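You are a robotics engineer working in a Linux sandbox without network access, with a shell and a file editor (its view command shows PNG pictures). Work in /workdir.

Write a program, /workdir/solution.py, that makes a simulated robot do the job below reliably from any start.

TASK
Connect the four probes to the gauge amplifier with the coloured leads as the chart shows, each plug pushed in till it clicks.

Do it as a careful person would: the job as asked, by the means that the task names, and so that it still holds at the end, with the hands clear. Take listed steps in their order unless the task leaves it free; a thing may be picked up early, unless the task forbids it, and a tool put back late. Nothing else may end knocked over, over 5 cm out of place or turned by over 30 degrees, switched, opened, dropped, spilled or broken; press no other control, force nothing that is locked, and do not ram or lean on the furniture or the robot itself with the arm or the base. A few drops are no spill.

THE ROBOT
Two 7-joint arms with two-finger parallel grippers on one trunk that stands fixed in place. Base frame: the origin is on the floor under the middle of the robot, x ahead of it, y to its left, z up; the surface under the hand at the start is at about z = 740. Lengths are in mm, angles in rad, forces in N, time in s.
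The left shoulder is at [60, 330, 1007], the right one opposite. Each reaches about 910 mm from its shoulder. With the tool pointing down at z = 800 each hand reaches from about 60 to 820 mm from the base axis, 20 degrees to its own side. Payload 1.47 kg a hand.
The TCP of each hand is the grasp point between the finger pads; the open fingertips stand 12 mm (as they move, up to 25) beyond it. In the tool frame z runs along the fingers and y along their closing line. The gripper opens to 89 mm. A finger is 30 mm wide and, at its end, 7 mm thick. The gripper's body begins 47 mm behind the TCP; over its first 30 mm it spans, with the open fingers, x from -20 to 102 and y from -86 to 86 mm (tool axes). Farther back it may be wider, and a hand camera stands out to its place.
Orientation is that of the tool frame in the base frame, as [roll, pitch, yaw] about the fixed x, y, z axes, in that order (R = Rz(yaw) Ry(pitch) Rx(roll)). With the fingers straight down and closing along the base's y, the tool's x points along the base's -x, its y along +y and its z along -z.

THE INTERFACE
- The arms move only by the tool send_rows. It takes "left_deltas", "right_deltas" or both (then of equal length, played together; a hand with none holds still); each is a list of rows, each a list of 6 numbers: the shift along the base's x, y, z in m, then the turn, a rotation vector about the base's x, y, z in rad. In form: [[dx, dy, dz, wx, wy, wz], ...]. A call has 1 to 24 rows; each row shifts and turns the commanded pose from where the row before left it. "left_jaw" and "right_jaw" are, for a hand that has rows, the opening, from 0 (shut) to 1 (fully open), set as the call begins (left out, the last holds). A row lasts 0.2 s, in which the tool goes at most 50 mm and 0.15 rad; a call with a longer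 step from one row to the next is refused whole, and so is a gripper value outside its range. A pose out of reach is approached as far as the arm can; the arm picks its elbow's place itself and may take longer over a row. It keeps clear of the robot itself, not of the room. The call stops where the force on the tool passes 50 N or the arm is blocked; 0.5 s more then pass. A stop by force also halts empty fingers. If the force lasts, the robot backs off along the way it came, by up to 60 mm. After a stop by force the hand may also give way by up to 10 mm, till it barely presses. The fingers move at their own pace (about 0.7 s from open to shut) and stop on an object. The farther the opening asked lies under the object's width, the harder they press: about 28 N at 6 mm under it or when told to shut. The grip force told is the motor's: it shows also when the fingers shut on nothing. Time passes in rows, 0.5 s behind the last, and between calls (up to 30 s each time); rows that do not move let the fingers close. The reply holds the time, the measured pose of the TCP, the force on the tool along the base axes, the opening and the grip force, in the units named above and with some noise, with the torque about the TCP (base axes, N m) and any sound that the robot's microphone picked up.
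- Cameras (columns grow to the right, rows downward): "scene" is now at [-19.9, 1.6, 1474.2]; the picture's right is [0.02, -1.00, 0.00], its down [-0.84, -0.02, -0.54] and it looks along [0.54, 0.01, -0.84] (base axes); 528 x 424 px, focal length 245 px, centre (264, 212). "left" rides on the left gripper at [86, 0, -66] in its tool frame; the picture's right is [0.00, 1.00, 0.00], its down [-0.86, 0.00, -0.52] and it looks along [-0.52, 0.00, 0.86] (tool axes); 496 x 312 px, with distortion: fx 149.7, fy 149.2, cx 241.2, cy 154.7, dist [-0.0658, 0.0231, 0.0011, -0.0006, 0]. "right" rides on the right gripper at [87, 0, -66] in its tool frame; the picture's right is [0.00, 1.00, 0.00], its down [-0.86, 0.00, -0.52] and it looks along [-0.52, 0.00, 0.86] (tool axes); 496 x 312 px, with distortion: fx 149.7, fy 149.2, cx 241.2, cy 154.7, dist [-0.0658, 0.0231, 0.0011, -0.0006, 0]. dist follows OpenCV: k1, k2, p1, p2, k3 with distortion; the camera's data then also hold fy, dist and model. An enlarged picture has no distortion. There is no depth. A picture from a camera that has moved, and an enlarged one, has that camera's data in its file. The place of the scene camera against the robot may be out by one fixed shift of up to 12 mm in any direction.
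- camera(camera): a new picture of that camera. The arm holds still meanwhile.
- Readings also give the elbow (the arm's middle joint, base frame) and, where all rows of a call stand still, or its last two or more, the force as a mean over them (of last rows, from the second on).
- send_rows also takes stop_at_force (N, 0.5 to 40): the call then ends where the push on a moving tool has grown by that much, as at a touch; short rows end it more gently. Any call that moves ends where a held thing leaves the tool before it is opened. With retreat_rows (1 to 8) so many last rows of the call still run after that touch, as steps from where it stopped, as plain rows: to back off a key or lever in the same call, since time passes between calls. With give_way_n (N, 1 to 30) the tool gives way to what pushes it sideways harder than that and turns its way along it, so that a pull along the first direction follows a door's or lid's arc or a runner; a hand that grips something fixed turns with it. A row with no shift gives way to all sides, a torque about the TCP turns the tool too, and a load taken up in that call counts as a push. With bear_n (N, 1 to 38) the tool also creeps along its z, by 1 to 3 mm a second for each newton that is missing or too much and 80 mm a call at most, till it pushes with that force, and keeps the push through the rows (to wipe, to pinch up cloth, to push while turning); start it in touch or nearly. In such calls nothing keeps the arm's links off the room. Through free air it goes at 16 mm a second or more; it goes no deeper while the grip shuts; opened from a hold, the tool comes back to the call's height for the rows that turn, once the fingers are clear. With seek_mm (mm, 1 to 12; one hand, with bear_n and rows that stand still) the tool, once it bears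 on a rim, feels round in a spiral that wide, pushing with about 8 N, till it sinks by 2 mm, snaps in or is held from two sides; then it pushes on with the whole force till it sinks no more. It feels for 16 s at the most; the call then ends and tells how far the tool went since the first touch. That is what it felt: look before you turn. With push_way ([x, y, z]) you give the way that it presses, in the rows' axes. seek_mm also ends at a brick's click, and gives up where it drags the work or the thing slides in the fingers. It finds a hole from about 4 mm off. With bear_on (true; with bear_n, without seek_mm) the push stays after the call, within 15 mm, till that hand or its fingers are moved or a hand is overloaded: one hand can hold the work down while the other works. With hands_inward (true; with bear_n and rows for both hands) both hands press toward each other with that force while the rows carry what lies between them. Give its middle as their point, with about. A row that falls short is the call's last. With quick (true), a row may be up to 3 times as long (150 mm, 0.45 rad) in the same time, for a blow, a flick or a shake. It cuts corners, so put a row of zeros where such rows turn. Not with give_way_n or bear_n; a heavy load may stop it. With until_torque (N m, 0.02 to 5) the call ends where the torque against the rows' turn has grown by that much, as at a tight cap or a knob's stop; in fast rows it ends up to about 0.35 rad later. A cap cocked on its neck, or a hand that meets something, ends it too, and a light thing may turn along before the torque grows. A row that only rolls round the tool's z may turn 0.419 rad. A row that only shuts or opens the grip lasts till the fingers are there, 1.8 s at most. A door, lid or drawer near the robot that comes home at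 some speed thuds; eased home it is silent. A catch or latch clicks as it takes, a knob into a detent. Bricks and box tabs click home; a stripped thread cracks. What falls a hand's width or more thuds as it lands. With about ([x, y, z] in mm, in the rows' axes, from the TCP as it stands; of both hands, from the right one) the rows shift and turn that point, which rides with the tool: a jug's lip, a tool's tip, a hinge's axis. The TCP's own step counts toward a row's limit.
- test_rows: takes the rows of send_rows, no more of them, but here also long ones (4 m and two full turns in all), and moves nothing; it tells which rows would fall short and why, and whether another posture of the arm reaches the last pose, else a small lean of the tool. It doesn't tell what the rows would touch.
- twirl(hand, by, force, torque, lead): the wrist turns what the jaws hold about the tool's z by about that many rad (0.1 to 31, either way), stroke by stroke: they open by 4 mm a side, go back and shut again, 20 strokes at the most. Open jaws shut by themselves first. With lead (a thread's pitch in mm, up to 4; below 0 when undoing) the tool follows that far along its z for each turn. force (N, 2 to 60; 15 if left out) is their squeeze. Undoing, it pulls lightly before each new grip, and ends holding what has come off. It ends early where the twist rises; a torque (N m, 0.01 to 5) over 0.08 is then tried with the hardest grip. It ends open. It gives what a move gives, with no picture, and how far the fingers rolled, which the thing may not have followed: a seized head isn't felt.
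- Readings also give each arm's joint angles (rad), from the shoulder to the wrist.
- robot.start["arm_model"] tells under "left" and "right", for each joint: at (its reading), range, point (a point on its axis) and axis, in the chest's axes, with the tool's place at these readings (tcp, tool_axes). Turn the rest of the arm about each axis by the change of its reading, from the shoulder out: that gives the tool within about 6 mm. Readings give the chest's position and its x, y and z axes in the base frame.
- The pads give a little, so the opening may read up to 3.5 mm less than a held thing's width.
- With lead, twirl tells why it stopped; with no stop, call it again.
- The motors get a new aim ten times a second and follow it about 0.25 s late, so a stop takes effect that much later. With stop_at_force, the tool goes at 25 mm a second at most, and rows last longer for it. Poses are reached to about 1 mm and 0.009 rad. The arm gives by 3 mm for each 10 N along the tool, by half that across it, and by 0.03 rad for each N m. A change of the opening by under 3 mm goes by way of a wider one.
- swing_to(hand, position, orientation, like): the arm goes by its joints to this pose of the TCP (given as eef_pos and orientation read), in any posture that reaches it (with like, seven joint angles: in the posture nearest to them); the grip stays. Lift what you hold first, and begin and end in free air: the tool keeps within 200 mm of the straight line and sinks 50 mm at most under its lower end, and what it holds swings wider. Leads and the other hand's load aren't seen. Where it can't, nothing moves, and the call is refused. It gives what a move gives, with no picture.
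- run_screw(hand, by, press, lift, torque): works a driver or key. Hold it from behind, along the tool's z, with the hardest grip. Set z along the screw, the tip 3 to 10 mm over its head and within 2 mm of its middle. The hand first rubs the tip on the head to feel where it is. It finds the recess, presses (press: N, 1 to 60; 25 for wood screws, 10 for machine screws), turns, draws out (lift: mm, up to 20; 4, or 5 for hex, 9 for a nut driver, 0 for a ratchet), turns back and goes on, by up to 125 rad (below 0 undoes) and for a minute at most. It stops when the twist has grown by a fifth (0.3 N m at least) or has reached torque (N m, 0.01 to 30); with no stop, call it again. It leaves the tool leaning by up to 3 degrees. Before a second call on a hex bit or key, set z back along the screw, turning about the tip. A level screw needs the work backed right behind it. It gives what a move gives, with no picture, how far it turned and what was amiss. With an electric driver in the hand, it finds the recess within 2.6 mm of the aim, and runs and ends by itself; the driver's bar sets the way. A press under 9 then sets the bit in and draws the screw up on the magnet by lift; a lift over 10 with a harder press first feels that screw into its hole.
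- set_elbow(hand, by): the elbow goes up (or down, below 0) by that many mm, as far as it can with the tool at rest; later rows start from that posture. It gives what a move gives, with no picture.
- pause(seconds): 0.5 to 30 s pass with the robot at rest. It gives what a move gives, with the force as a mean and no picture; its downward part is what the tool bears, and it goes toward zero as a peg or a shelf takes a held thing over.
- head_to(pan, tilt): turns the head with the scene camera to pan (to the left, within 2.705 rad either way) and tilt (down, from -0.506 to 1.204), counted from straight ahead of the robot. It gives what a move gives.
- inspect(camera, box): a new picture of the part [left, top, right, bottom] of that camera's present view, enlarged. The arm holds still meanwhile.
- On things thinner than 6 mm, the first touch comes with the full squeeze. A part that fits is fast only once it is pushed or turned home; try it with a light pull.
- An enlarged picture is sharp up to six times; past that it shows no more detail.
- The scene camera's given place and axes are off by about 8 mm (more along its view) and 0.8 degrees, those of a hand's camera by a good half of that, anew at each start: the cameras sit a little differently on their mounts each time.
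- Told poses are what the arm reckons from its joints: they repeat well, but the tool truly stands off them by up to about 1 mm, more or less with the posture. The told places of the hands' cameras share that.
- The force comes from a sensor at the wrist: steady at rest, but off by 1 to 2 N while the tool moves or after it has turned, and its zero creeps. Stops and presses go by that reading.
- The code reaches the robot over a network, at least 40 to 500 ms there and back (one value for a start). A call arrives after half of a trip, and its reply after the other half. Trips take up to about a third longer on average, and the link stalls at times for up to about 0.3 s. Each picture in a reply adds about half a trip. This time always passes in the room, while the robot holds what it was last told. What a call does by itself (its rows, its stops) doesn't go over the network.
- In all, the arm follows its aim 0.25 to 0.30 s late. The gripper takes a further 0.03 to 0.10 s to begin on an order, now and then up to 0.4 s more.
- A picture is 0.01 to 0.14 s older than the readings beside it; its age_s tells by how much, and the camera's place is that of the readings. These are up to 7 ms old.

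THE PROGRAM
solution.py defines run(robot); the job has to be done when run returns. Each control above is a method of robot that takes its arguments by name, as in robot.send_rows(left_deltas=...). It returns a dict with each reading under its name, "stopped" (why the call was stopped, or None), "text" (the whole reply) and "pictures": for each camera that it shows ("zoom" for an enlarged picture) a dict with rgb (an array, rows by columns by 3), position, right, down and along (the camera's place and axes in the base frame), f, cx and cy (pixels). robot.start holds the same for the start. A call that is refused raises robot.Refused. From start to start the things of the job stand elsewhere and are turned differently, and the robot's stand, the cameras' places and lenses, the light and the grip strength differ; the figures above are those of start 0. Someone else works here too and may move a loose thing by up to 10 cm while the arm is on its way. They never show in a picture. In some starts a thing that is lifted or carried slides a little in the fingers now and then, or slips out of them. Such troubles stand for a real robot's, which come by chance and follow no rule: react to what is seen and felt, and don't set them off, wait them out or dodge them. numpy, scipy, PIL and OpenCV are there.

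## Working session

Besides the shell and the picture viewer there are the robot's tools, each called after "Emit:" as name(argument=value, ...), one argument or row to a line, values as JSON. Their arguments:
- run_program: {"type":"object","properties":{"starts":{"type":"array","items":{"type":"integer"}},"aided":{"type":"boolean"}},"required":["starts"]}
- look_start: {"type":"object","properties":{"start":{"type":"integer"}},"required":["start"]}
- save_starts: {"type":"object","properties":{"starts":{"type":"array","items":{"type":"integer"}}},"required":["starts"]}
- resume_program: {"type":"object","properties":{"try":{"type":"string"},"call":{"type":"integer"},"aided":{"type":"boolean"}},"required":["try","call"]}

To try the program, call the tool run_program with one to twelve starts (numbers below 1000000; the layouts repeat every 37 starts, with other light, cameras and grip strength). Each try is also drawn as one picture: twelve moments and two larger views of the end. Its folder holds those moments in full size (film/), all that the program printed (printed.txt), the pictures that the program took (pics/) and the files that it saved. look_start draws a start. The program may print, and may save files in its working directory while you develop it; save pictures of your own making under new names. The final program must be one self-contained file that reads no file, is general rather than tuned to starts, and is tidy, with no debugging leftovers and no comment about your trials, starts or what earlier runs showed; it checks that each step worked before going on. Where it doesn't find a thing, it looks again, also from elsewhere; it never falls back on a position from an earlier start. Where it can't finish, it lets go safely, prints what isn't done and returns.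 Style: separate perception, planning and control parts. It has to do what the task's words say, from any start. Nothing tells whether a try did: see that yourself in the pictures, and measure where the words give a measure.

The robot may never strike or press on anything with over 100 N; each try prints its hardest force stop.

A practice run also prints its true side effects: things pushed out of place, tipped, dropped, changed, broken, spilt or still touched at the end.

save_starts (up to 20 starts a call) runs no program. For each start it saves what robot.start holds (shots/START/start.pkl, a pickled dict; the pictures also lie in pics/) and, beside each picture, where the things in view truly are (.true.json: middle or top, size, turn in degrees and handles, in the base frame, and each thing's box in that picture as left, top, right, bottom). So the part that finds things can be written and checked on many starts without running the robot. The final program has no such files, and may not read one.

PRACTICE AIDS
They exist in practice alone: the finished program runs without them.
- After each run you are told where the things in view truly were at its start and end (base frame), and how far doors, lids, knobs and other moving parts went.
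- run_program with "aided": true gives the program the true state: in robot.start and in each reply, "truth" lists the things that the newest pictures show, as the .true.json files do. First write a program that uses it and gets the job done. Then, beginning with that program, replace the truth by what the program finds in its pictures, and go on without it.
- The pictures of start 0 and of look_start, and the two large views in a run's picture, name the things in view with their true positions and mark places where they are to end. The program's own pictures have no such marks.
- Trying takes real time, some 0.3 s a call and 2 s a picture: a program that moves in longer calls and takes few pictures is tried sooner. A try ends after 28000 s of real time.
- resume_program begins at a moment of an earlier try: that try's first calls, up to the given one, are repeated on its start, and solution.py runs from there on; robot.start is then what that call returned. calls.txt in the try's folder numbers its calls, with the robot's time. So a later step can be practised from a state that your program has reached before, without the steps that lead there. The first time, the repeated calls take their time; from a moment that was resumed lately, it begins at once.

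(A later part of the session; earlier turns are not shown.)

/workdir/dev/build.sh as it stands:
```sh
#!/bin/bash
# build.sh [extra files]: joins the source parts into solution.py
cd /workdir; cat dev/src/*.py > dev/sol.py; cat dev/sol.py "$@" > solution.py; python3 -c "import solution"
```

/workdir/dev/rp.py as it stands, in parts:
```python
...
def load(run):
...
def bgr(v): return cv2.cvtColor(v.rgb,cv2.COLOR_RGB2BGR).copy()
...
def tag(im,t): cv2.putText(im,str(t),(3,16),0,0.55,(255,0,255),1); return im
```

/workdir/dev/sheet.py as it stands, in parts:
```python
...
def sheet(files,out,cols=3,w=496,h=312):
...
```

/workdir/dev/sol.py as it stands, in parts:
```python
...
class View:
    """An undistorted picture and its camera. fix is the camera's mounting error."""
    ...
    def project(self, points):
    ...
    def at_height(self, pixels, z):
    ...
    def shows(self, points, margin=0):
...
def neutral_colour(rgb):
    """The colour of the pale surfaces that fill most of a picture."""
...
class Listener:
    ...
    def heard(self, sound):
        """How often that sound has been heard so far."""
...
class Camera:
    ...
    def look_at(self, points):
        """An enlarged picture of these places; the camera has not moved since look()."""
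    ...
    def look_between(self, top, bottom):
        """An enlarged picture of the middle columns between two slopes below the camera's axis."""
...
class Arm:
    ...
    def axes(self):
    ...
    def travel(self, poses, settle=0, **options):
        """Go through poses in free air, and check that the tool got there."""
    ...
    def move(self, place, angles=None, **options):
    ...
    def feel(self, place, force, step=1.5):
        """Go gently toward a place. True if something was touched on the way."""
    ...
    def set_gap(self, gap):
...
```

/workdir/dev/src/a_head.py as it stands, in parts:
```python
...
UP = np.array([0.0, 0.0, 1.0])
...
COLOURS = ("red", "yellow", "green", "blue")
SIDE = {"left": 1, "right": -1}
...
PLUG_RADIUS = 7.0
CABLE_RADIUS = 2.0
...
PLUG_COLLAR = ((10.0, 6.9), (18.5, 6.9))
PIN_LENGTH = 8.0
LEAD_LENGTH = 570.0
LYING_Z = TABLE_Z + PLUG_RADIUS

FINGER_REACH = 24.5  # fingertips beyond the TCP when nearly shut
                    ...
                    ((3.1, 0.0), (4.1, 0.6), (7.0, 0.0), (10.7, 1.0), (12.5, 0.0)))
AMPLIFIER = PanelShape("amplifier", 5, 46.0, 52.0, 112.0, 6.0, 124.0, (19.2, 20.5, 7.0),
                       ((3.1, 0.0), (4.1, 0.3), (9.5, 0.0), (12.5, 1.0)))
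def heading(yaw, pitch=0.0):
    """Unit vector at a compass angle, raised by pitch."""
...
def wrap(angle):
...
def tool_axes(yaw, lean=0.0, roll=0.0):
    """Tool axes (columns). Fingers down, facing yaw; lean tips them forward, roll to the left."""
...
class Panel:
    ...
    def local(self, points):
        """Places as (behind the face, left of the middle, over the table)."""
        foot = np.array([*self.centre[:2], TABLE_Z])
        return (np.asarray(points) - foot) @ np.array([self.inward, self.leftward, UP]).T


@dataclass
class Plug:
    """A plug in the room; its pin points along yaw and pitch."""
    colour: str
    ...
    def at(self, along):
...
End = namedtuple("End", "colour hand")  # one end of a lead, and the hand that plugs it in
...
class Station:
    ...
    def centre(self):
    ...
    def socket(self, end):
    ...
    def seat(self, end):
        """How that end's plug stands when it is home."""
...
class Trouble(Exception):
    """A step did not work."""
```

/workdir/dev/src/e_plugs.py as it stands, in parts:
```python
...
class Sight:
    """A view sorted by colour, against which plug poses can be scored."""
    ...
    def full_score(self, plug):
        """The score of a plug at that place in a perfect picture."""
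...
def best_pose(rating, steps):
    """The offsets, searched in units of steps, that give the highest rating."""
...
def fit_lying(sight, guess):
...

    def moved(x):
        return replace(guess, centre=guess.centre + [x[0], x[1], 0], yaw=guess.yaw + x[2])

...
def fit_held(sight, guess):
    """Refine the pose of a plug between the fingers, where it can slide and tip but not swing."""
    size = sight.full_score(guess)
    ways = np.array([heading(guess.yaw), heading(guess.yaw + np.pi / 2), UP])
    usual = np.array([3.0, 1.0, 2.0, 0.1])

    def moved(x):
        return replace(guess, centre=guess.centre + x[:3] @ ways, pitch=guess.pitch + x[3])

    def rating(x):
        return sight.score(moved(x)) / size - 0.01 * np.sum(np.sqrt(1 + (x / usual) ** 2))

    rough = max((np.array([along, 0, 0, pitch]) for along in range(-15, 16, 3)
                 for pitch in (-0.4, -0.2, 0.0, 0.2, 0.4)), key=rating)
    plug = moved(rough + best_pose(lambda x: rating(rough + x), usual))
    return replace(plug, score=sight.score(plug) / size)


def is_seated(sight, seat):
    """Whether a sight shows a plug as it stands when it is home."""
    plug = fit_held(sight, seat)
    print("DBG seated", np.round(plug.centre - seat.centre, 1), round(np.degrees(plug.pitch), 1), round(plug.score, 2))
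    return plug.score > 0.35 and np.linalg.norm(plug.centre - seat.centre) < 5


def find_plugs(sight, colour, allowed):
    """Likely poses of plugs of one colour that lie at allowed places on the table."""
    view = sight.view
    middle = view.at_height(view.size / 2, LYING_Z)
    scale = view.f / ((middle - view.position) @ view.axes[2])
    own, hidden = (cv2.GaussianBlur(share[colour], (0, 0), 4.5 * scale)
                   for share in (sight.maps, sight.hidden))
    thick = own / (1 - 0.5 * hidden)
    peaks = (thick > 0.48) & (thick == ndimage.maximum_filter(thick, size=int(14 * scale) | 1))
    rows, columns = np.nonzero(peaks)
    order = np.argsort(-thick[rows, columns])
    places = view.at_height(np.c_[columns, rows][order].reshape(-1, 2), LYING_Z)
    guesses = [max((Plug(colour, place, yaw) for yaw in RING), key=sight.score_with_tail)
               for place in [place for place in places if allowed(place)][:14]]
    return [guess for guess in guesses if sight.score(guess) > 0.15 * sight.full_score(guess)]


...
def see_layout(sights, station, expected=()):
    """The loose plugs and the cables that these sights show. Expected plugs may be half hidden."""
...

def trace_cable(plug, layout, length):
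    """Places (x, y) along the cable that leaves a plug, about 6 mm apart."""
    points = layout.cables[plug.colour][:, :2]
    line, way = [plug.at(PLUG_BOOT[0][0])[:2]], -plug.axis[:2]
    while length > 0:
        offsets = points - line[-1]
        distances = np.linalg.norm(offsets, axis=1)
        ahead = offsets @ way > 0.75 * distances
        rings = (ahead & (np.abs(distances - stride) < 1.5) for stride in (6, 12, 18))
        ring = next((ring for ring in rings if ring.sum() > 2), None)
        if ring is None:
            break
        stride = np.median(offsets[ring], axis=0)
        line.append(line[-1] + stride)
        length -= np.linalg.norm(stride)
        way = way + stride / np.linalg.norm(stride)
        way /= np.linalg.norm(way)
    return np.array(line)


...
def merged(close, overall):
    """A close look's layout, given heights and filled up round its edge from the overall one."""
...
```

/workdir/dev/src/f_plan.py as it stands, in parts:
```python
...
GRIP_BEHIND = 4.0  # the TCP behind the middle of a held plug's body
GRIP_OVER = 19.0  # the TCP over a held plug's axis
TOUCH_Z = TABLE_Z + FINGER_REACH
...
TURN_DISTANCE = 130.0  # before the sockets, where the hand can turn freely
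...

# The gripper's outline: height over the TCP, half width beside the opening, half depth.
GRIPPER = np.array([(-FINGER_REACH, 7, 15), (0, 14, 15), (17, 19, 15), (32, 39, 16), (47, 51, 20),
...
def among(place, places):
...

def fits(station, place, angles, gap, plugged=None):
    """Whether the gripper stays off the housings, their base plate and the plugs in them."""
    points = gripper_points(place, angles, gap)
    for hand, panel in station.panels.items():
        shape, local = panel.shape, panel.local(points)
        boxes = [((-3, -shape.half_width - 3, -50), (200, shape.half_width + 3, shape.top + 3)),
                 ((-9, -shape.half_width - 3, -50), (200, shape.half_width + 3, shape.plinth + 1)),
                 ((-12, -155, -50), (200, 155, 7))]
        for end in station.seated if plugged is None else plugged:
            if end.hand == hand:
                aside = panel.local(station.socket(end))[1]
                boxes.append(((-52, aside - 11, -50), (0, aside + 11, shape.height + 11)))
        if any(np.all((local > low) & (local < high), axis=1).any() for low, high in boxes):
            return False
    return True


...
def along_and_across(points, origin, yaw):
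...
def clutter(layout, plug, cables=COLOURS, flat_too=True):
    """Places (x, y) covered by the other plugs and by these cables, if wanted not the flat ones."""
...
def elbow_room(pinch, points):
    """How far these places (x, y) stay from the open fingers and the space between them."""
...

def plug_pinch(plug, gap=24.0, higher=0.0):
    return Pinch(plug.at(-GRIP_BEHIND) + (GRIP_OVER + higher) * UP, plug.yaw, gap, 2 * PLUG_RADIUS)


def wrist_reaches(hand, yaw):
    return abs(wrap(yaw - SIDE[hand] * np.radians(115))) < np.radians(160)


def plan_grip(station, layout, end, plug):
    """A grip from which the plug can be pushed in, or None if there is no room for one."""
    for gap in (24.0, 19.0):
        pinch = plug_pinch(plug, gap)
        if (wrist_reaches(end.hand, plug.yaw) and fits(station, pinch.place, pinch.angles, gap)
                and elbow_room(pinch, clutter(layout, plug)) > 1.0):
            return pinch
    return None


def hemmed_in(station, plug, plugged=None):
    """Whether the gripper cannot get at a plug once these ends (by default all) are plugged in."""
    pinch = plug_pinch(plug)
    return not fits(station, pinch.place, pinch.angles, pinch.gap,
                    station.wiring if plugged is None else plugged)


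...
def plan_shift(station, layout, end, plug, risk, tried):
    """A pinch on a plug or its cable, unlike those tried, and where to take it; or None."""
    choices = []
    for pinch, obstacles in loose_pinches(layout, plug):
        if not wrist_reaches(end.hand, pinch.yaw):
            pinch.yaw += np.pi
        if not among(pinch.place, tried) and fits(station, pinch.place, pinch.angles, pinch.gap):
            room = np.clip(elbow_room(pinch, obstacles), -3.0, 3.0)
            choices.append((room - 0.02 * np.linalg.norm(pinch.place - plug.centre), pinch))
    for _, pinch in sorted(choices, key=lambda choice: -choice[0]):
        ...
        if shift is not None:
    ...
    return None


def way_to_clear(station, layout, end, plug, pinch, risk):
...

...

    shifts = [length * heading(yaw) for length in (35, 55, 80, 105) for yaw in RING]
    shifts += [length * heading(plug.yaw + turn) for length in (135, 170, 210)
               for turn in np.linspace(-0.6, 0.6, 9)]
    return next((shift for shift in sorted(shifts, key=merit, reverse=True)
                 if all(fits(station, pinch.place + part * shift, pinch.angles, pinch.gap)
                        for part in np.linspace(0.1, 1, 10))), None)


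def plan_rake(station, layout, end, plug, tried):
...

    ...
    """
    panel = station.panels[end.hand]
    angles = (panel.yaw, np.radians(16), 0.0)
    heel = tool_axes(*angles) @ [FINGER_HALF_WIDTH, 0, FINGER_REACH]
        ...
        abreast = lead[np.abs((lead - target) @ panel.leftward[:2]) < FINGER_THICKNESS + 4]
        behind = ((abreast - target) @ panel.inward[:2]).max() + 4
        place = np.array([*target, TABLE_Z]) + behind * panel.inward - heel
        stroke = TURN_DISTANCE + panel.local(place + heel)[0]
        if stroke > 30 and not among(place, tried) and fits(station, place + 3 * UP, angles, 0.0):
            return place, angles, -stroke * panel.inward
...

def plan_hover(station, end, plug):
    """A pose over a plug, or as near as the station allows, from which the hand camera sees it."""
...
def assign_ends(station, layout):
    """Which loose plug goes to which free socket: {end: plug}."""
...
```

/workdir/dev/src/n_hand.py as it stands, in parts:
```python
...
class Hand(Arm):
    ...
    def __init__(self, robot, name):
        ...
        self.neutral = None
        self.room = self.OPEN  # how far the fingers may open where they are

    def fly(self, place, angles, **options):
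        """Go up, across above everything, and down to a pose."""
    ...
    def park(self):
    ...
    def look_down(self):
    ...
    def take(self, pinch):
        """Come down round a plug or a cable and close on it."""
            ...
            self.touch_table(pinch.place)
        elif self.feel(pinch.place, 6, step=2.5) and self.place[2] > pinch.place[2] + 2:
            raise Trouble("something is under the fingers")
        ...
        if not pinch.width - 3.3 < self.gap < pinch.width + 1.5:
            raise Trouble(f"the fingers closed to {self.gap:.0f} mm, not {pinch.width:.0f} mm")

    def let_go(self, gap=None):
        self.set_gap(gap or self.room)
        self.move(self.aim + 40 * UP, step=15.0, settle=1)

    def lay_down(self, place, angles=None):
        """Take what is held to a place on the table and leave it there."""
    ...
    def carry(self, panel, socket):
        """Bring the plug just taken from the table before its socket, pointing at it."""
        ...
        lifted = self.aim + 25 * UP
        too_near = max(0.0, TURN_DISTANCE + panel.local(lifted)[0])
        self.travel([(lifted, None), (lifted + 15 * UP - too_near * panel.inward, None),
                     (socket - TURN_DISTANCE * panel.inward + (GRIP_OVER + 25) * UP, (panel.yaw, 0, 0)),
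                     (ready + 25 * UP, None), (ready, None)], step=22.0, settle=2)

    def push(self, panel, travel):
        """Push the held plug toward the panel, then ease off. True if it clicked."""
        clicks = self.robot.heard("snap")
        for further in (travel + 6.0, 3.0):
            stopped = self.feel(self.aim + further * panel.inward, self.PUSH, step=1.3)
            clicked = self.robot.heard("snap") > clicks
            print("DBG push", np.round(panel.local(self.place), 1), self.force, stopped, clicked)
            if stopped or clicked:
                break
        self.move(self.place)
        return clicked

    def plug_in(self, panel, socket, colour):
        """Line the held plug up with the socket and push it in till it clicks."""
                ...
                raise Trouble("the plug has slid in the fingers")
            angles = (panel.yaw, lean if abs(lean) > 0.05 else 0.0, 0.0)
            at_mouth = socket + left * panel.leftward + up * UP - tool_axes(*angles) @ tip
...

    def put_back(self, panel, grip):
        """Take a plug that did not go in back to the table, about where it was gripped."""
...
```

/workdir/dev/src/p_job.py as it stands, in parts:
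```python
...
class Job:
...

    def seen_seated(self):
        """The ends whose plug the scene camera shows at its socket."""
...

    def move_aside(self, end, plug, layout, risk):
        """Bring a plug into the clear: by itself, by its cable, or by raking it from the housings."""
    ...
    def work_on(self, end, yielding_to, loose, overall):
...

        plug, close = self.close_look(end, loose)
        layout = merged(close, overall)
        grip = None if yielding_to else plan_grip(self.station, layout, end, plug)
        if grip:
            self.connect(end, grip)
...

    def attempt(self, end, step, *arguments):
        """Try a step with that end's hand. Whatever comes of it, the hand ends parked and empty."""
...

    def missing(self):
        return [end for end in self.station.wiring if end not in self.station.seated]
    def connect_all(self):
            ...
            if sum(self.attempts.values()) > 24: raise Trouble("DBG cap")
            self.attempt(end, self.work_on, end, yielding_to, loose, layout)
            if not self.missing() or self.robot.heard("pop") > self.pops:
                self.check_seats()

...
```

```bash
cd /workdir/dev && grep -B3 -A6 '^142 ' ../runs/015_start54/log.txt; cat > t23.py <<'EOF'
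from rp import *
log,job,view=load('015_start54')
idx=[i for i in range(120,148) if log[i][0]=='inspect']
print([(i,log[i][1]['camera']) for i in idx])
sheet([tag(bgr(view(i)),i) for i in idx[-6:]],'/workdir/pics/z.png',3,496,312)
EOF
python3 t23.py
```

```text
133 DBG push [-22.5   0.1  69.6] [-11.2  -1.6   3.4] False True
137 DBG seated [ 0.9 -0.1 -0.9] -2.6 0.87
140 DBG --- blue right None 5 5 230
142 DBG close [ 475.4 -355.2  747. ] [38. 18.  0.] 302 13 0.85
144 DBG close [ 478.4 -356.3  747. ] [ 3.  -1.1  0. ] 308 7 0.82
144 DBG shift [-30.  31.  18.] 4.0 [-47. -65.   0.]
150 DBG take [-0.3 -0.2  0.6] 2.7 [0.2 0.4 0.3]
157 DBG --- blue right None 5 5 257
159 DBG close [ 426.9 -427.7  747. ] [ 0.2 -0.4  0. ] 290 -4 0.82
162 DBG take [-0.2 -0.7 -0.4] 14.1 [0.  0.1 0.1]
[(120, 'left'), (122, 'scene'), (123, 'scene'), (125, 'right'), (130, 'right'), (137, 'right'), (139, 'scene'), (140, 'scene'), (142, 'right'), (144, 'right')]
```

View /workdir/pics/z.png

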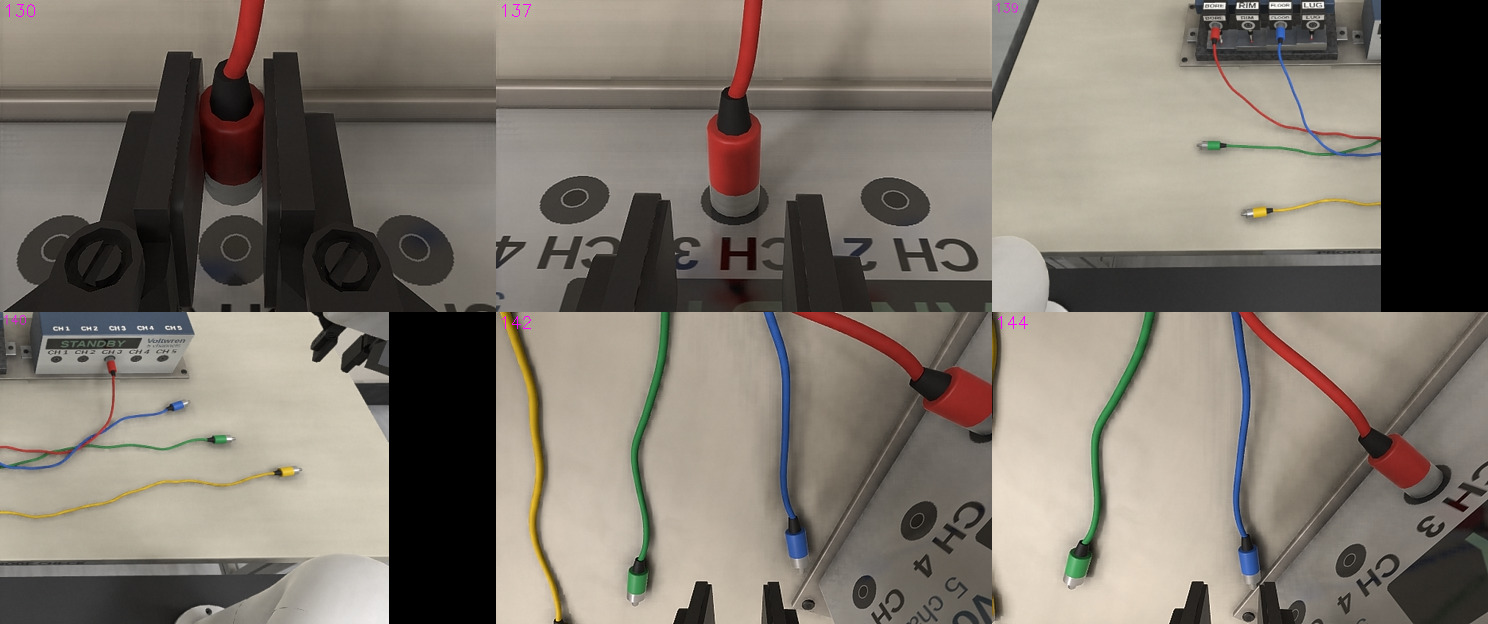

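```bash
cd /workdir/dev && python3 - <<'EOF'
import re
def sub(path, old, new, count=1):
    s=open(path).read(); assert s.count(old)>=1,(path,old); open(path,'w').write(s.replace(old,new) if count==0 else s.replace(old,new,count))
P='src/f_plan.py'
s=open(P).read()
a=s.index("# The gripper's outline"); b=s.index("def fits(")
s=s[:a]+'''SHOULDER = np.array([60.0, 330.0])  # the left one, seen from above
FOLDED_REACH = 195.0  # from under the shoulder, as near as an upright tool gets to the table
WRIST_HEIGHT = 250.0  # over the TCP

# The fingers' outline: height over the TCP, half width beside the opening, half depth.
FINGERS = np.array([(-FINGER_REACH, 7, 15), (0, 14, 15), (17, 19, 15), (32, 39, 10), (47, 51, 10)])
# The gripper's body, the box on its front and its camera: opposite corners in the tool's axes.
GRIPPER_BOXES = np.array([[(-22, -53, -140), (30, 53, -47)], [(-60, -22, -125), (-22, 22, -77)],
                          [(66, -22, -85), (103, 22, -46)]])


@dataclass
class Pinch:
    """Where the fingers close: the tool's pose, the opening before, and the width they meet."""
    place: np.ndarray
    yaw: float
    gap: float
    width: float
    tilt: tuple = (0.0, 0.0)

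    @property
    def angles(self):
        return self.yaw, *self.tilt


def times_among(place, places):
    return sum(np.all(np.abs(place - other) < [10, 10, 1]) for other in places)


def gripper_points(place, angles, gap):
    """Points in and on the gripper and its camera."""
    cube = np.mgrid[0:1:4j, 0:1:7j, 0:1:10j].reshape(3, -1).T
    height = FINGERS[0, 0] + cube[:, 2] * np.ptp(FINGERS[:, 0])
    half_width, half_depth = (np.interp(height, FINGERS[:, 0], FINGERS[:, i]) for i in (1, 2))
    fingers = np.c_[(2 * cube[:, :2] - 1) * np.c_[half_depth, half_width + gap / 2], -height]
    boxes = [low + cube * (high - low) for low, high in GRIPPER_BOXES]
    return place + np.vstack([fingers, *boxes]) @ tool_axes(*angles).T


'''+s[b:]
open(P,'w').write(s)
sub('src/a_head.py','112.0, 6.0, 124.0','112.0, 6.0, 132.0')
EOF
./build.sh dev/dbg.py; cat > t24.py <<'EOF'
from rp import *
log=pickle.load(open('/workdir/runs/016_start0/rec.pkl','rb'))
ims=[]
for i in (6,8,10,12):
    v=View(log[i][2]['pictures']['zoom']); r=log[i-1][2]; h='left' if 'left_deltas' in log[i-1][1] else 'right'
    A=Rotation.from_euler('xyz',r[h+'_orientation']).as_matrix(); t=Rotation.from_matrix(A@tool_axes(0.).T).as_euler('ZYX')
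    P=gripper_points(np.array(r[h+'_eef_pos']),(t[0],-t[1],t[2]),r[h+'_finger_gap'])
    im=bgr(v)
    for k,c in enumerate([(0,0,255),(0,255,0),(255,0,255),(255,255,0)]):
        cv2.polylines(im,[cv2.convexHull(v.project(P[280*k:280*k+280]).astype(np.int32))],True,c,1)
    ims.append(im)
sheet(ims,'/workdir/pics/z.png',2,528,424)
EOF
python3 t24.py
```

```text
(no output)
```

View /workdir/pics/z.png

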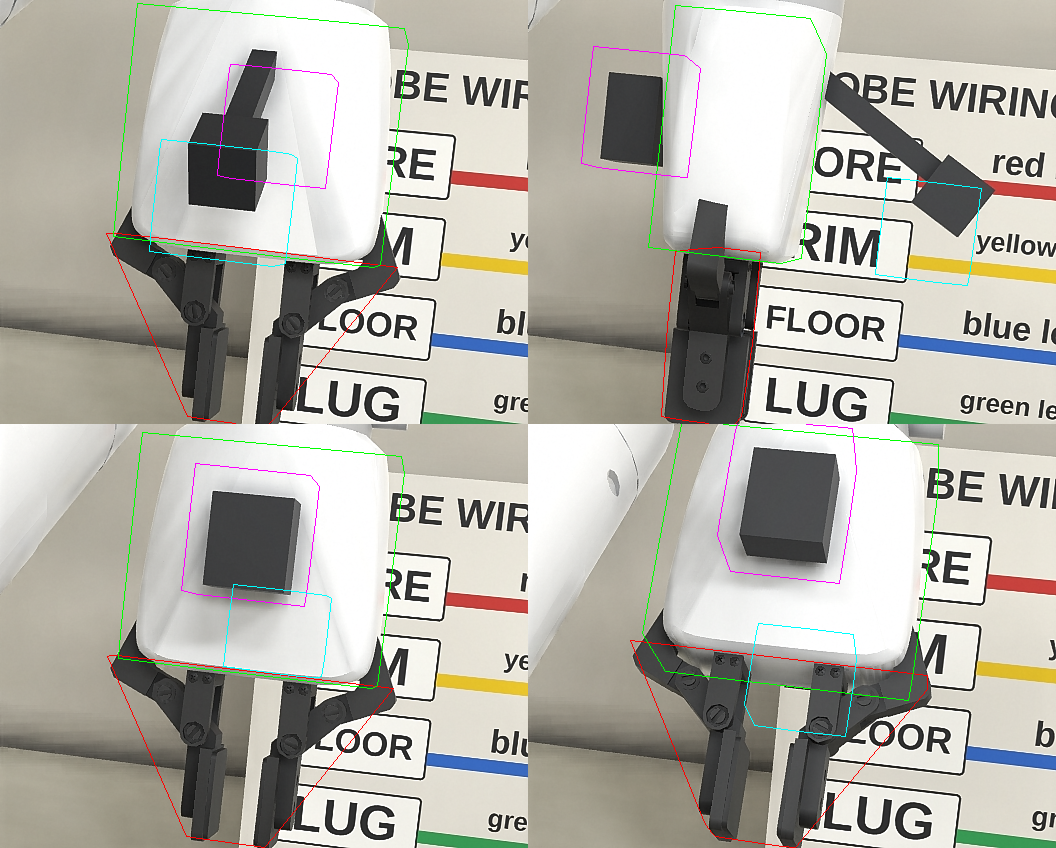

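```bash
cd /workdir/dev && cat > ed.py <<'EOF'
def sub(path, old, new):
    path='/workdir/dev/src/'+path
    s=open(path).read(); assert s.count(old)==1,(path,s.count(old),old); open(path,'w').write(s.replace(old,new))
def between(path, first, after, new):
    path='/workdir/dev/src/'+path
    s=open(path).read(); a=s.index(first); b=s.index(after,a) if after else len(s); open(path,'w').write(s[:a]+new+s[b:])
EOF
python3 - <<'EOF'
from ed import *
sub('f_plan.py','''[(-60, -22, -125), (-22, 22, -77)],
                          [(66, -22, -85), (103, 22, -46)]])''','''[(-58, -21, -125), (-22, 21, -78)],
                          [(60, -18, -110), (110, 18, -58)]])''')

# ---- shapes
sub('a_head.py','''        return (np.asarray(points) - foot) @ np.array([self.inward, self.leftward, UP]).T
''','''        return (np.asarray(points) - foot) @ np.array([self.inward, self.leftward, UP]).T

    def held_off(self, place, distance):
        """A place, drawn back if need be to that distance before the face."""
        return place - max(0.0, distance + self.local(place)[0]) * self.inward
''')

# ---- perception
sub('e_plugs.py','usual = np.array([3.0, 1.0, 2.0, 0.1])','usual = np.array([3.0, 1.0, 1.2, 0.1])')
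between('e_plugs.py','def is_seated(','def find_plugs(','''def fit_raised(near, far, lying):
    """The pose of a plug that may be lifted off the table, from two sights.

    lying is the plug as the far sight shows it if it is taken to lie flat.
    """
    ray = (lying.centre - far.view.position) / (far.view.position[2] - LYING_Z)

    def lifted(height, dip):
        x, y, z = lying.axis + dip * ray
        return Plug(lying.colour, lying.centre - height * ray, np.arctan2(y, x),
                    np.arctan2(z, np.hypot(x, y)))

    def moved(x):
        return Plug(guess.colour, guess.centre + x[:3], guess.yaw + x[3], guess.pitch + x[4])

    guess = max((lifted(height, dip) for height in range(0, 90, 4) for dip in (-0.3, 0, 0.3, 0.7, 1.3)),
                key=lambda plug: near.score(plug) / near.full_score(plug))
    sizes = {sight: sight.full_score(guess) for sight in (near, far)}
    plug = moved(best_pose(lambda x: sum(sight.score(moved(x)) / size for sight, size in sizes.items()),
                           np.array([2.0, 2.0, 2.0, 0.15, 0.15])))
    return replace(plug, score=min(sight.score(plug) / size for sight, size in sizes.items()))


def standing_out(sight, seat):
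    """How far a sight shows a plug short of being home; infinite if it shows none at that socket."""
    size = sight.full_score(seat)

    def moved(x):
        return replace(seat, centre=seat.at(-x[0]) + x[1] * heading(seat.yaw + np.pi / 2))

    out, aside = best_pose(lambda x: sight.score(moved(x)) / size, np.array([3.0, 1.5]))
    score = sight.score(moved((out, aside))) / size
    print("DBG seated", round(out, 1), round(aside, 1), round(score, 2))
    return out if score > 0.35 and abs(aside) < 5 and abs(out) < PIN_LENGTH + 4 else np.inf


''')

# ---- planning
between('f_plan.py','def plug_pinch(','def wrist_reaches(','''def plug_pinch(plug, gap=24.0, higher=0.0):
    """The pinch on a plug's body. Close under a shoulder the fingers have to tip toward it."""
    held = plug.at(-GRIP_BEHIND)
    shoulder = along_and_across(SHOULDER * [[1, np.sign(held[1])]], held, plug.yaw)[0]
    distance = np.linalg.norm(shoulder)
    tilt = tuple(shoulder / distance * max(0.0, FOLDED_REACH - distance) / WRIST_HEIGHT)
    place = held - (GRIP_OVER + higher) * tool_axes(plug.yaw, *tilt)[:, 2]
    return Pinch(place, plug.yaw, gap, 2 * PLUG_RADIUS, tilt)


''')
between('f_plan.py','def plan_grip(','def hemmed_in(','''def plan_grip(station, layout, end, plug, tried):
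    """A grip from which the plug can be pushed in; None if there is no room or it failed twice."""
    def margin(pinch):
        return min(elbow_room(pinch, obstacles), (pinch.gap - pinch.width) / 2)

    obstacles = clutter(layout, plug)
    pinches = [plug_pinch(plug, gap) for gap in (24.0, 21.5, 19.0)]
    best = max((p for p in pinches if fits(station, p.place, p.angles, p.gap)), key=margin, default=None)
    if best and margin(best) > 1.0 and wrist_reaches(end.hand, plug.yaw) and times_among(best.place, tried) < 2:
        return best
    return None


''')
sub('f_plan.py','if not among(pinch.place, tried) and fits','if not times_among(pinch.place, tried) and fits')
sub('f_plan.py','not among(place, tried)','not times_among(place, tried)')
sub('f_plan.py','np.radians(16), 0.0)','np.radians(25), 0.0)')
sub('f_plan.py','.max() + 4\n','.max() + 5\n')
sub('f_plan.py','''    shifts += [length * heading(plug.yaw + turn) for length in (135, 170, 210)
               for turn in np.linspace(-0.6, 0.6, 9)]
''','''    shifts += [length * heading(plug.yaw + turn) for length in (135, 170, 210)
               for turn in np.linspace(-0.6, 0.6, 9)]
    if pinch.place[2] > TOUCH_Z:
        shifts = [shift + (LYING_Z - plug.centre[2]) * UP for shift in shifts]
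''')

# ---- control
sub('n_hand.py','''        self.room = self.OPEN  # how far the fingers may open where they are
''','''        self.room = self.OPEN  # how far the fingers may open where they are
        self.hold = None  # the pinch by which something is held
''')
sub('n_hand.py','self.place[2] > pinch.place[2] + 2:','self.place[2] > pinch.place[2] + 3:')
sub('n_hand.py','''not {pinch.width:.0f} mm")

    def let_go(self, gap=None):
        self.set_gap(gap or self.room)
''','''not {pinch.width:.0f} mm")
        self.hold = pinch

    def let_go(self, gap=None):
        self.set_gap(gap or self.room)
        self.hold = None
''')
sub('n_hand.py','''        too_near = max(0.0, TURN_DISTANCE + panel.local(lifted)[0])
        self.travel([(lifted, None), (lifted + 15 * UP - too_near * panel.inward, None),
''','''        self.travel([(lifted, None), (panel.held_off(lifted + 15 * UP, TURN_DISTANCE), None),
''')
between('n_hand.py','    def push(','    def plug_in(','''    def push(self, panel, travel):
        """Push the held plug on till it clicks or is held up, then ease off. True if it clicked."""
        clicks, unloaded = self.robot.heard("snap"), self.force
        for further in (travel + 7.0, 3.0, 3.0, 3.0):
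            stopped = self.feel(self.aim + further * panel.inward, self.PUSH, step=1.3)
            pushing = (unloaded - self.force) @ panel.inward
            print("DBG push", np.round(panel.local(self.place), 1), self.force, bool(stopped or pushing > self.PUSH), self.robot.heard("snap") > clicks)
            if stopped or pushing > self.PUSH or self.robot.heard("snap") > clicks:
                break
        self.move(self.place)
        return self.robot.heard("snap") > clicks

''')
sub('n_hand.py','''angles = (panel.yaw, lean if abs(lean) > 0.05 else 0.0, 0.0)''','''angles = (panel.yaw, max(lean, -0.12) if abs(lean) > 0.05 else 0.0, 0.0)''')
between('n_hand.py','    def put_back(',None,'''    def back_off(self, panel):
        """After a step that failed: take what is still held back to the table, and let go."""
        if self.hold and self.gap > CABLE_RADIUS:
            with suppress(Trouble):
                self.travel([(self.aim - PIN_LENGTH * panel.inward, None),
                             (panel.held_off(self.aim + 25 * UP, TURN_DISTANCE), None)], step=20.0)
                spot = np.array([*self.hold.place[:2], min(self.hold.place[2], TOUCH_Z + 5)])
                self.lay_down(panel.held_off(spot, TURN_DISTANCE), self.hold.angles)
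        self.let_go()

    def look_at_seat(self, seat):
        """From just above a socket: how far its plug is short of being home."""
        return standing_out(Sight(self.camera.look_between(-0.2, 0.35), self.neutral), seat)

    def leave_seated(self, seat):
        """Let go of a plug that was pushed in, and see that it stays."""
        self.let_go(self.OPEN)
        if self.look_at_seat(seat) > HOME_WITHIN:
            raise Trouble("the plug did not stay in its socket")

    def press_home(self, panel, seat):
        """Grip a plug that sits in its socket and push it all the way in."""
        grip = plug_pinch(seat)
        self.fly(grip.place + 40 * UP, grip.angles, gap=grip.gap, settle=2)
        out = self.look_at_seat(seat)
        if np.isinf(out):
            raise Trouble("the plug is not in its socket")
        self.take(plug_pinch(replace(seat, centre=seat.at(-out))))
        self.push(panel, out)
        self.leave_seated(seat)


''')
sub('a_head.py','PIN_LENGTH = 8.0\n','PIN_LENGTH = 8.0\nHOME_WITHIN = 4.5  # how well a picture tells that a plug is all the way in\n')

# ---- job
between('p_job.py','    def seen_seated(','    def move_aside(','''    def view_seats(self):
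        """For each end, how far the scene camera shows its plug short of being home."""
        out = {}
        for hand, panel in self.station.panels.items():
            reach = 150 * panel.leftward + 60 * panel.inward
            sight = Sight(self.scene.look_at(panel.centre - 70 * panel.inward + [reach, -reach]))
            out.update({end: standing_out(sight, self.station.seat(end))
                        for end in self.station.wiring if end.hand == hand})
        return out

    def close_look(self, end, loose, overall):
        """Bring the hand over a plug and see it anew: (plug, what lies round it)."""
        hand, plug = self.hands[end.hand], loose[end]
        for _ in range(3):
            hand.fly(*plan_hover(self.station, end, plug), gap=hand.OPEN, settle=2)
            close = see_layout([hand.look_down()], self.station, {**loose, end: plug}.values())
            seen = find_again(plug, close, overall)
            if seen is None:
                break
            print("DBG close", np.round(seen.centre, 1), np.round(seen.centre - plug.centre, 1), round(np.degrees(seen.pitch)), round(np.degrees(seen.yaw)), round(np.degrees(wrap(seen.yaw - plug.yaw))), round(seen.score, 2))
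            if np.linalg.norm(seen.centre - plug.centre) < 15 and abs(wrap(seen.yaw - plug.yaw)) < 0.5:
                return seen, merged(close, overall)
            plug = seen
        raise Trouble("the plug is not where it was")

    def connect(self, end, grip):
        hand, panel = self.hands[end.hand], self.station.panels[end.hand]
        self.tried.append(grip.place)
        hand.take(grip)
        hand.carry(panel, self.station.socket(end))
        hand.plug_in(panel, self.station.socket(end), end.colour)
        hand.leave_seated(self.station.seat(end))
        self.station.seated.add(end)

    def reseat(self, end):
        self.station.seated.discard(end)
        self.hands[end.hand].press_home(self.station.panels[end.hand], self.station.seat(end))
        self.station.seated.add(end)

''')
sub('p_job.py','''        plug, close = self.close_look(end, loose)
        layout = merged(close, overall)
        grip = None if yielding_to else plan_grip(self.station, layout, end, plug)
''','''        plug, layout = self.close_look(end, loose, overall)
        grip = None if yielding_to else plan_grip(self.station, layout, end, plug, self.tried)
''')
between('p_job.py','    def attempt(','    def missing(','''    def attempt(self, step, end, *arguments):
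        """Try a step on an end; True if it worked. Either way its hand ends parked and empty."""
        hand = self.hands[end.hand]
        self.attempts[end] += 1
        try:
            step(end, *arguments)
            worked = True
        except Trouble as trouble:
            print(f"The {end.colour} lead, {end.hand} end: {trouble}.")
            hand.back_off(self.station.panels[end.hand])
            worked = False
        hand.park()
        return worked

    def check_seats(self):
        """Look at all sockets, and go to each plug that is in doubt to press it home."""
        seated, out = self.station.seated, self.view_seats()
        doubtful = {end for end in out if (out[end] > HOME_WITHIN if end in seated else out[end] < np.inf)}
        if self.robot.heard("pop") - self.pops > len(doubtful & seated):
            doubtful |= seated
        self.pops = self.robot.heard("pop")
        for end in sorted(doubtful):
            self.attempt(self.reseat, end)

''')
sub('p_job.py','''            self.attempt(end, self.work_on, end, yielding_to, loose, layout)
            if not self.missing() or self.robot.heard("pop") > self.pops:
''','''            worked = self.attempt(self.work_on, end, yielding_to, loose, layout)
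            if not worked or not self.missing() or self.robot.heard("pop") > self.pops:
''')
sub('e_plugs.py','def trace_cable(','''def find_again(plug, close, overall):
    """The plug in a close look that answers to one seen before, or None.

    If both looks together show it off the table, it is entered so in the close look's layout.
    """
    def distance(other):
        return np.linalg.norm(other.centre - plug.centre)

    lying = min((p for p in close.plugs if p.colour == plug.colour), key=distance, default=None)
    if lying and distance(lying) < 4 and lying.score > 0.65:
        return lying
    near = close.sights[0]
    lifted = max((fit_raised(near, far, plug) for far in overall.sights if far.view.shows(plug.centre)),
                 key=lambda p: p.score, default=None)
    print("DBG lifted", lying and (np.round(lying.centre - plug.centre, 1), round(lying.score, 2)), lifted and (np.round(lifted.centre - plug.centre, 1), round(np.degrees(lifted.pitch)), round(lifted.score, 2)))
    if not lifted or lifted.centre[2] < LYING_Z + 2.5 or lifted.score < 0.55:
        return lying
    shadow = near.view.at_height(near.view.project(lifted.centre), LYING_Z)
    close.plugs = [lifted] + [p for p in close.plugs
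                              if p.colour != plug.colour or np.linalg.norm(p.centre - shadow) > 20]
    return lifted


def trace_cable(''')
between('e_plugs.py','def fit_raised(','    def moved(x):\n        return Plug(guess','''def fit_raised(near, far, seen):
    """The pose of a plug that may be off the table, sought along the ray on which far has seen it."""
    ray = (seen.centre - far.view.position) / (far.view.position - seen.centre)[2]
    foot = seen.centre + (seen.centre[2] - LYING_Z) * ray

    def lifted(height, dip):
        x, y, z = seen.axis + dip * ray
        return Plug(seen.colour, foot - height * ray, np.arctan2(y, x), np.arctan2(z, np.hypot(x, y)))

''')
EOF
./build.sh dev/dbg.py; cat > t25.py <<'EOF'
"""replays close looks of a run through find_again"""
from rp import *
import time
for d in sorted(glob.glob('/workdir/runs/'+sys.argv[1]+'*')):
    log,job,view=load(d.split('/')[-1]); st=job.station
    L=[l.split() for l in open(d+'/log.txt')]
    for n,w in enumerate(L):
        if len(w)>4 and w[2]=='---':
            end=End(w[3],w[4]); i=int(w[0])
            if L[n+1][2]!='close': continue
            ov=see_layout([Sight(view(i-1)),Sight(view(i))],st); loose=assign_ends(st,ov)
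            j=int(L[n+1][0]); cl=see_layout([Sight(view(j))],st,loose.values())
            sol.print=lambda *a:print(d[-2:],j,*a)
            find_again(loose[end],cl,ov)
        if len(w)>4 and w[2]=='push' and w[-1]=='True': st.seated.add(end)
    idx=[int(w[0]) for w in L if w[2]=='seated']; R=[]
    sol.print=lambda *a:R.append(a[1:])
    for hand,i in zip(SIDE,(idx[-8],idx[-1])):
        for c in COLOURS: standing_out(Sight(view(i)),st.seat(End(c,hand)))
    print(d[-2:],'scene out',np.array(R)[:,0],np.array(R)[:,2].min()); R=[]
    for n,w in enumerate(L[:-9]):
        if w[2]=='---': end=End(w[3],w[4])
        if w[2]=='close': c=int(w[0])
        if w[2]=='seated': standing_out(Sight(view(int(w[0])),neutral_colour(view(c).rgb)),st.seat(end))
    print(d[-2:],'hand out ',np.array(R)[:,0],np.array(R)[:,2].min())
EOF
time python3 t25.py 015 | sed 's/np.float64//g; s/array//g'
```

```text
38 scene out [-0.7 -0.1  0.9  0.7  0.4  0.5  0.8 -0.6] 0.72
38 hand out  [-0.2  0.6 -0.8 -0.7 -1.6 -0.6 -0.5 -0.9] 0.81
40 scene out [ 0.7 -0.4  0.4  0.7 -0.2  1.1 -0.4 -0.9] 0.75
40 hand out  [0.3 1.2 1.  0.8 0.7 0.6 0.1 1. ] 0.81
41 scene out [ 0.2  0.4  0.6 -0.8 -0.4 -1.   0.9 -0.5] 0.77
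41 hand out  [ 0.   0.7  0.8  0.8 -0.2  0.4  0.5  0.5] 0.82
45 scene out [ 0.   0.4  0.4  0.9  0.2  0.5  1.7 -0.3] 0.77
45 hand out  [-0.9  1.1  0.2  0.6  0.3 -0.3  0.2 -0.3] 0.83
47 64 DBG lifted (([ 0.3, -0. ,  0. ]), (0.56)) (([ 0.4,  0.3, -0.7]), 0, (0.56))
47 scene out [ 0.5 -0.   0.2 -0.1 -1.1  0.8  0.7  0.7] 0.74
47 hand out  [ 0.3  0.1 -0.5  0.7 -0.5  0.1  0.2  0.3] 0.82
48 scene out [ 1.   0.3  0.2 -0.4  0.7  0.1  0.   0.4] 0.79
48 hand out  [-0.1  1.   0.8  0.7 -0.5  0.2  1.1  0.3] 0.85
53 scene out [-0.2  0.5  0.9  0.5 -0.2 -0.5 -0.   0.8] 0.77
53 hand out  [-0.4  0.5  1.1  0.1 -1.2  0.1 -1.5  0.4] 0.83
54 142 DBG lifted (([38., 18.,  0.]), (0.85)) (([-38.1,  31.7,  61.5]), -26, (-0.92))
54 scene out [ 0.8 -0.3 -0.8  0.1 -0.3  1.1  1.1  0.1] 0.77
54 hand out  [-1.1  0.8 -0.7  0.5  0.5 -0.5  0.1 -0.2] 0.84
61 scene out [ 0.5  0.7 -0.3  0.9  0.2  0.3 -0.2  0.3] 0.76
61 hand out  [-0.3  1.   1.3  0.3 -1.1  0.2  0.5  1.9] 0.81
66 scene out [-0.2 -0.8  0.9 -0.6  0.6  0.1 -0.1 -1.4] 0.78
66 hand out  [ 0.3 -0.4  0.5  0.2 -0.9  0.3  0.   0.8] 0.81
72 scene out [ 0.1  0.2  0.9  0.7 -0.2  0.4 -0.3  1.2] 0.76
72 hand out  [ 0.4 -0.2  0.1 -0.8  0.7  0.6 -0.  -0.2] 0.83
73 193 DBG lifted (([-5.6,  0.9,  0. ]), (0.51)) (([-2.3, -2.4,  6.6]), -20, (0.53))
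73 scene out [ 0.5 -0.4  0.2 -0.2  0.5  1.4 -0.5 -1.1] 0.77
73 hand out  [ 2.8 -0.   0.7  0.3  0.5  0.  -0.3  0.1] 0.84
real	1m14.318s
user	1m13.896s
sys	0m0.364s
```

```bash
cd /workdir/dev && python3 - <<'EOF'
from ed import *
sub('e_plugs.py','lifted.score < 0.55','lifted.score < 0.45')
EOF
./build.sh dev/dbg.py
```

```text
(no output)
```

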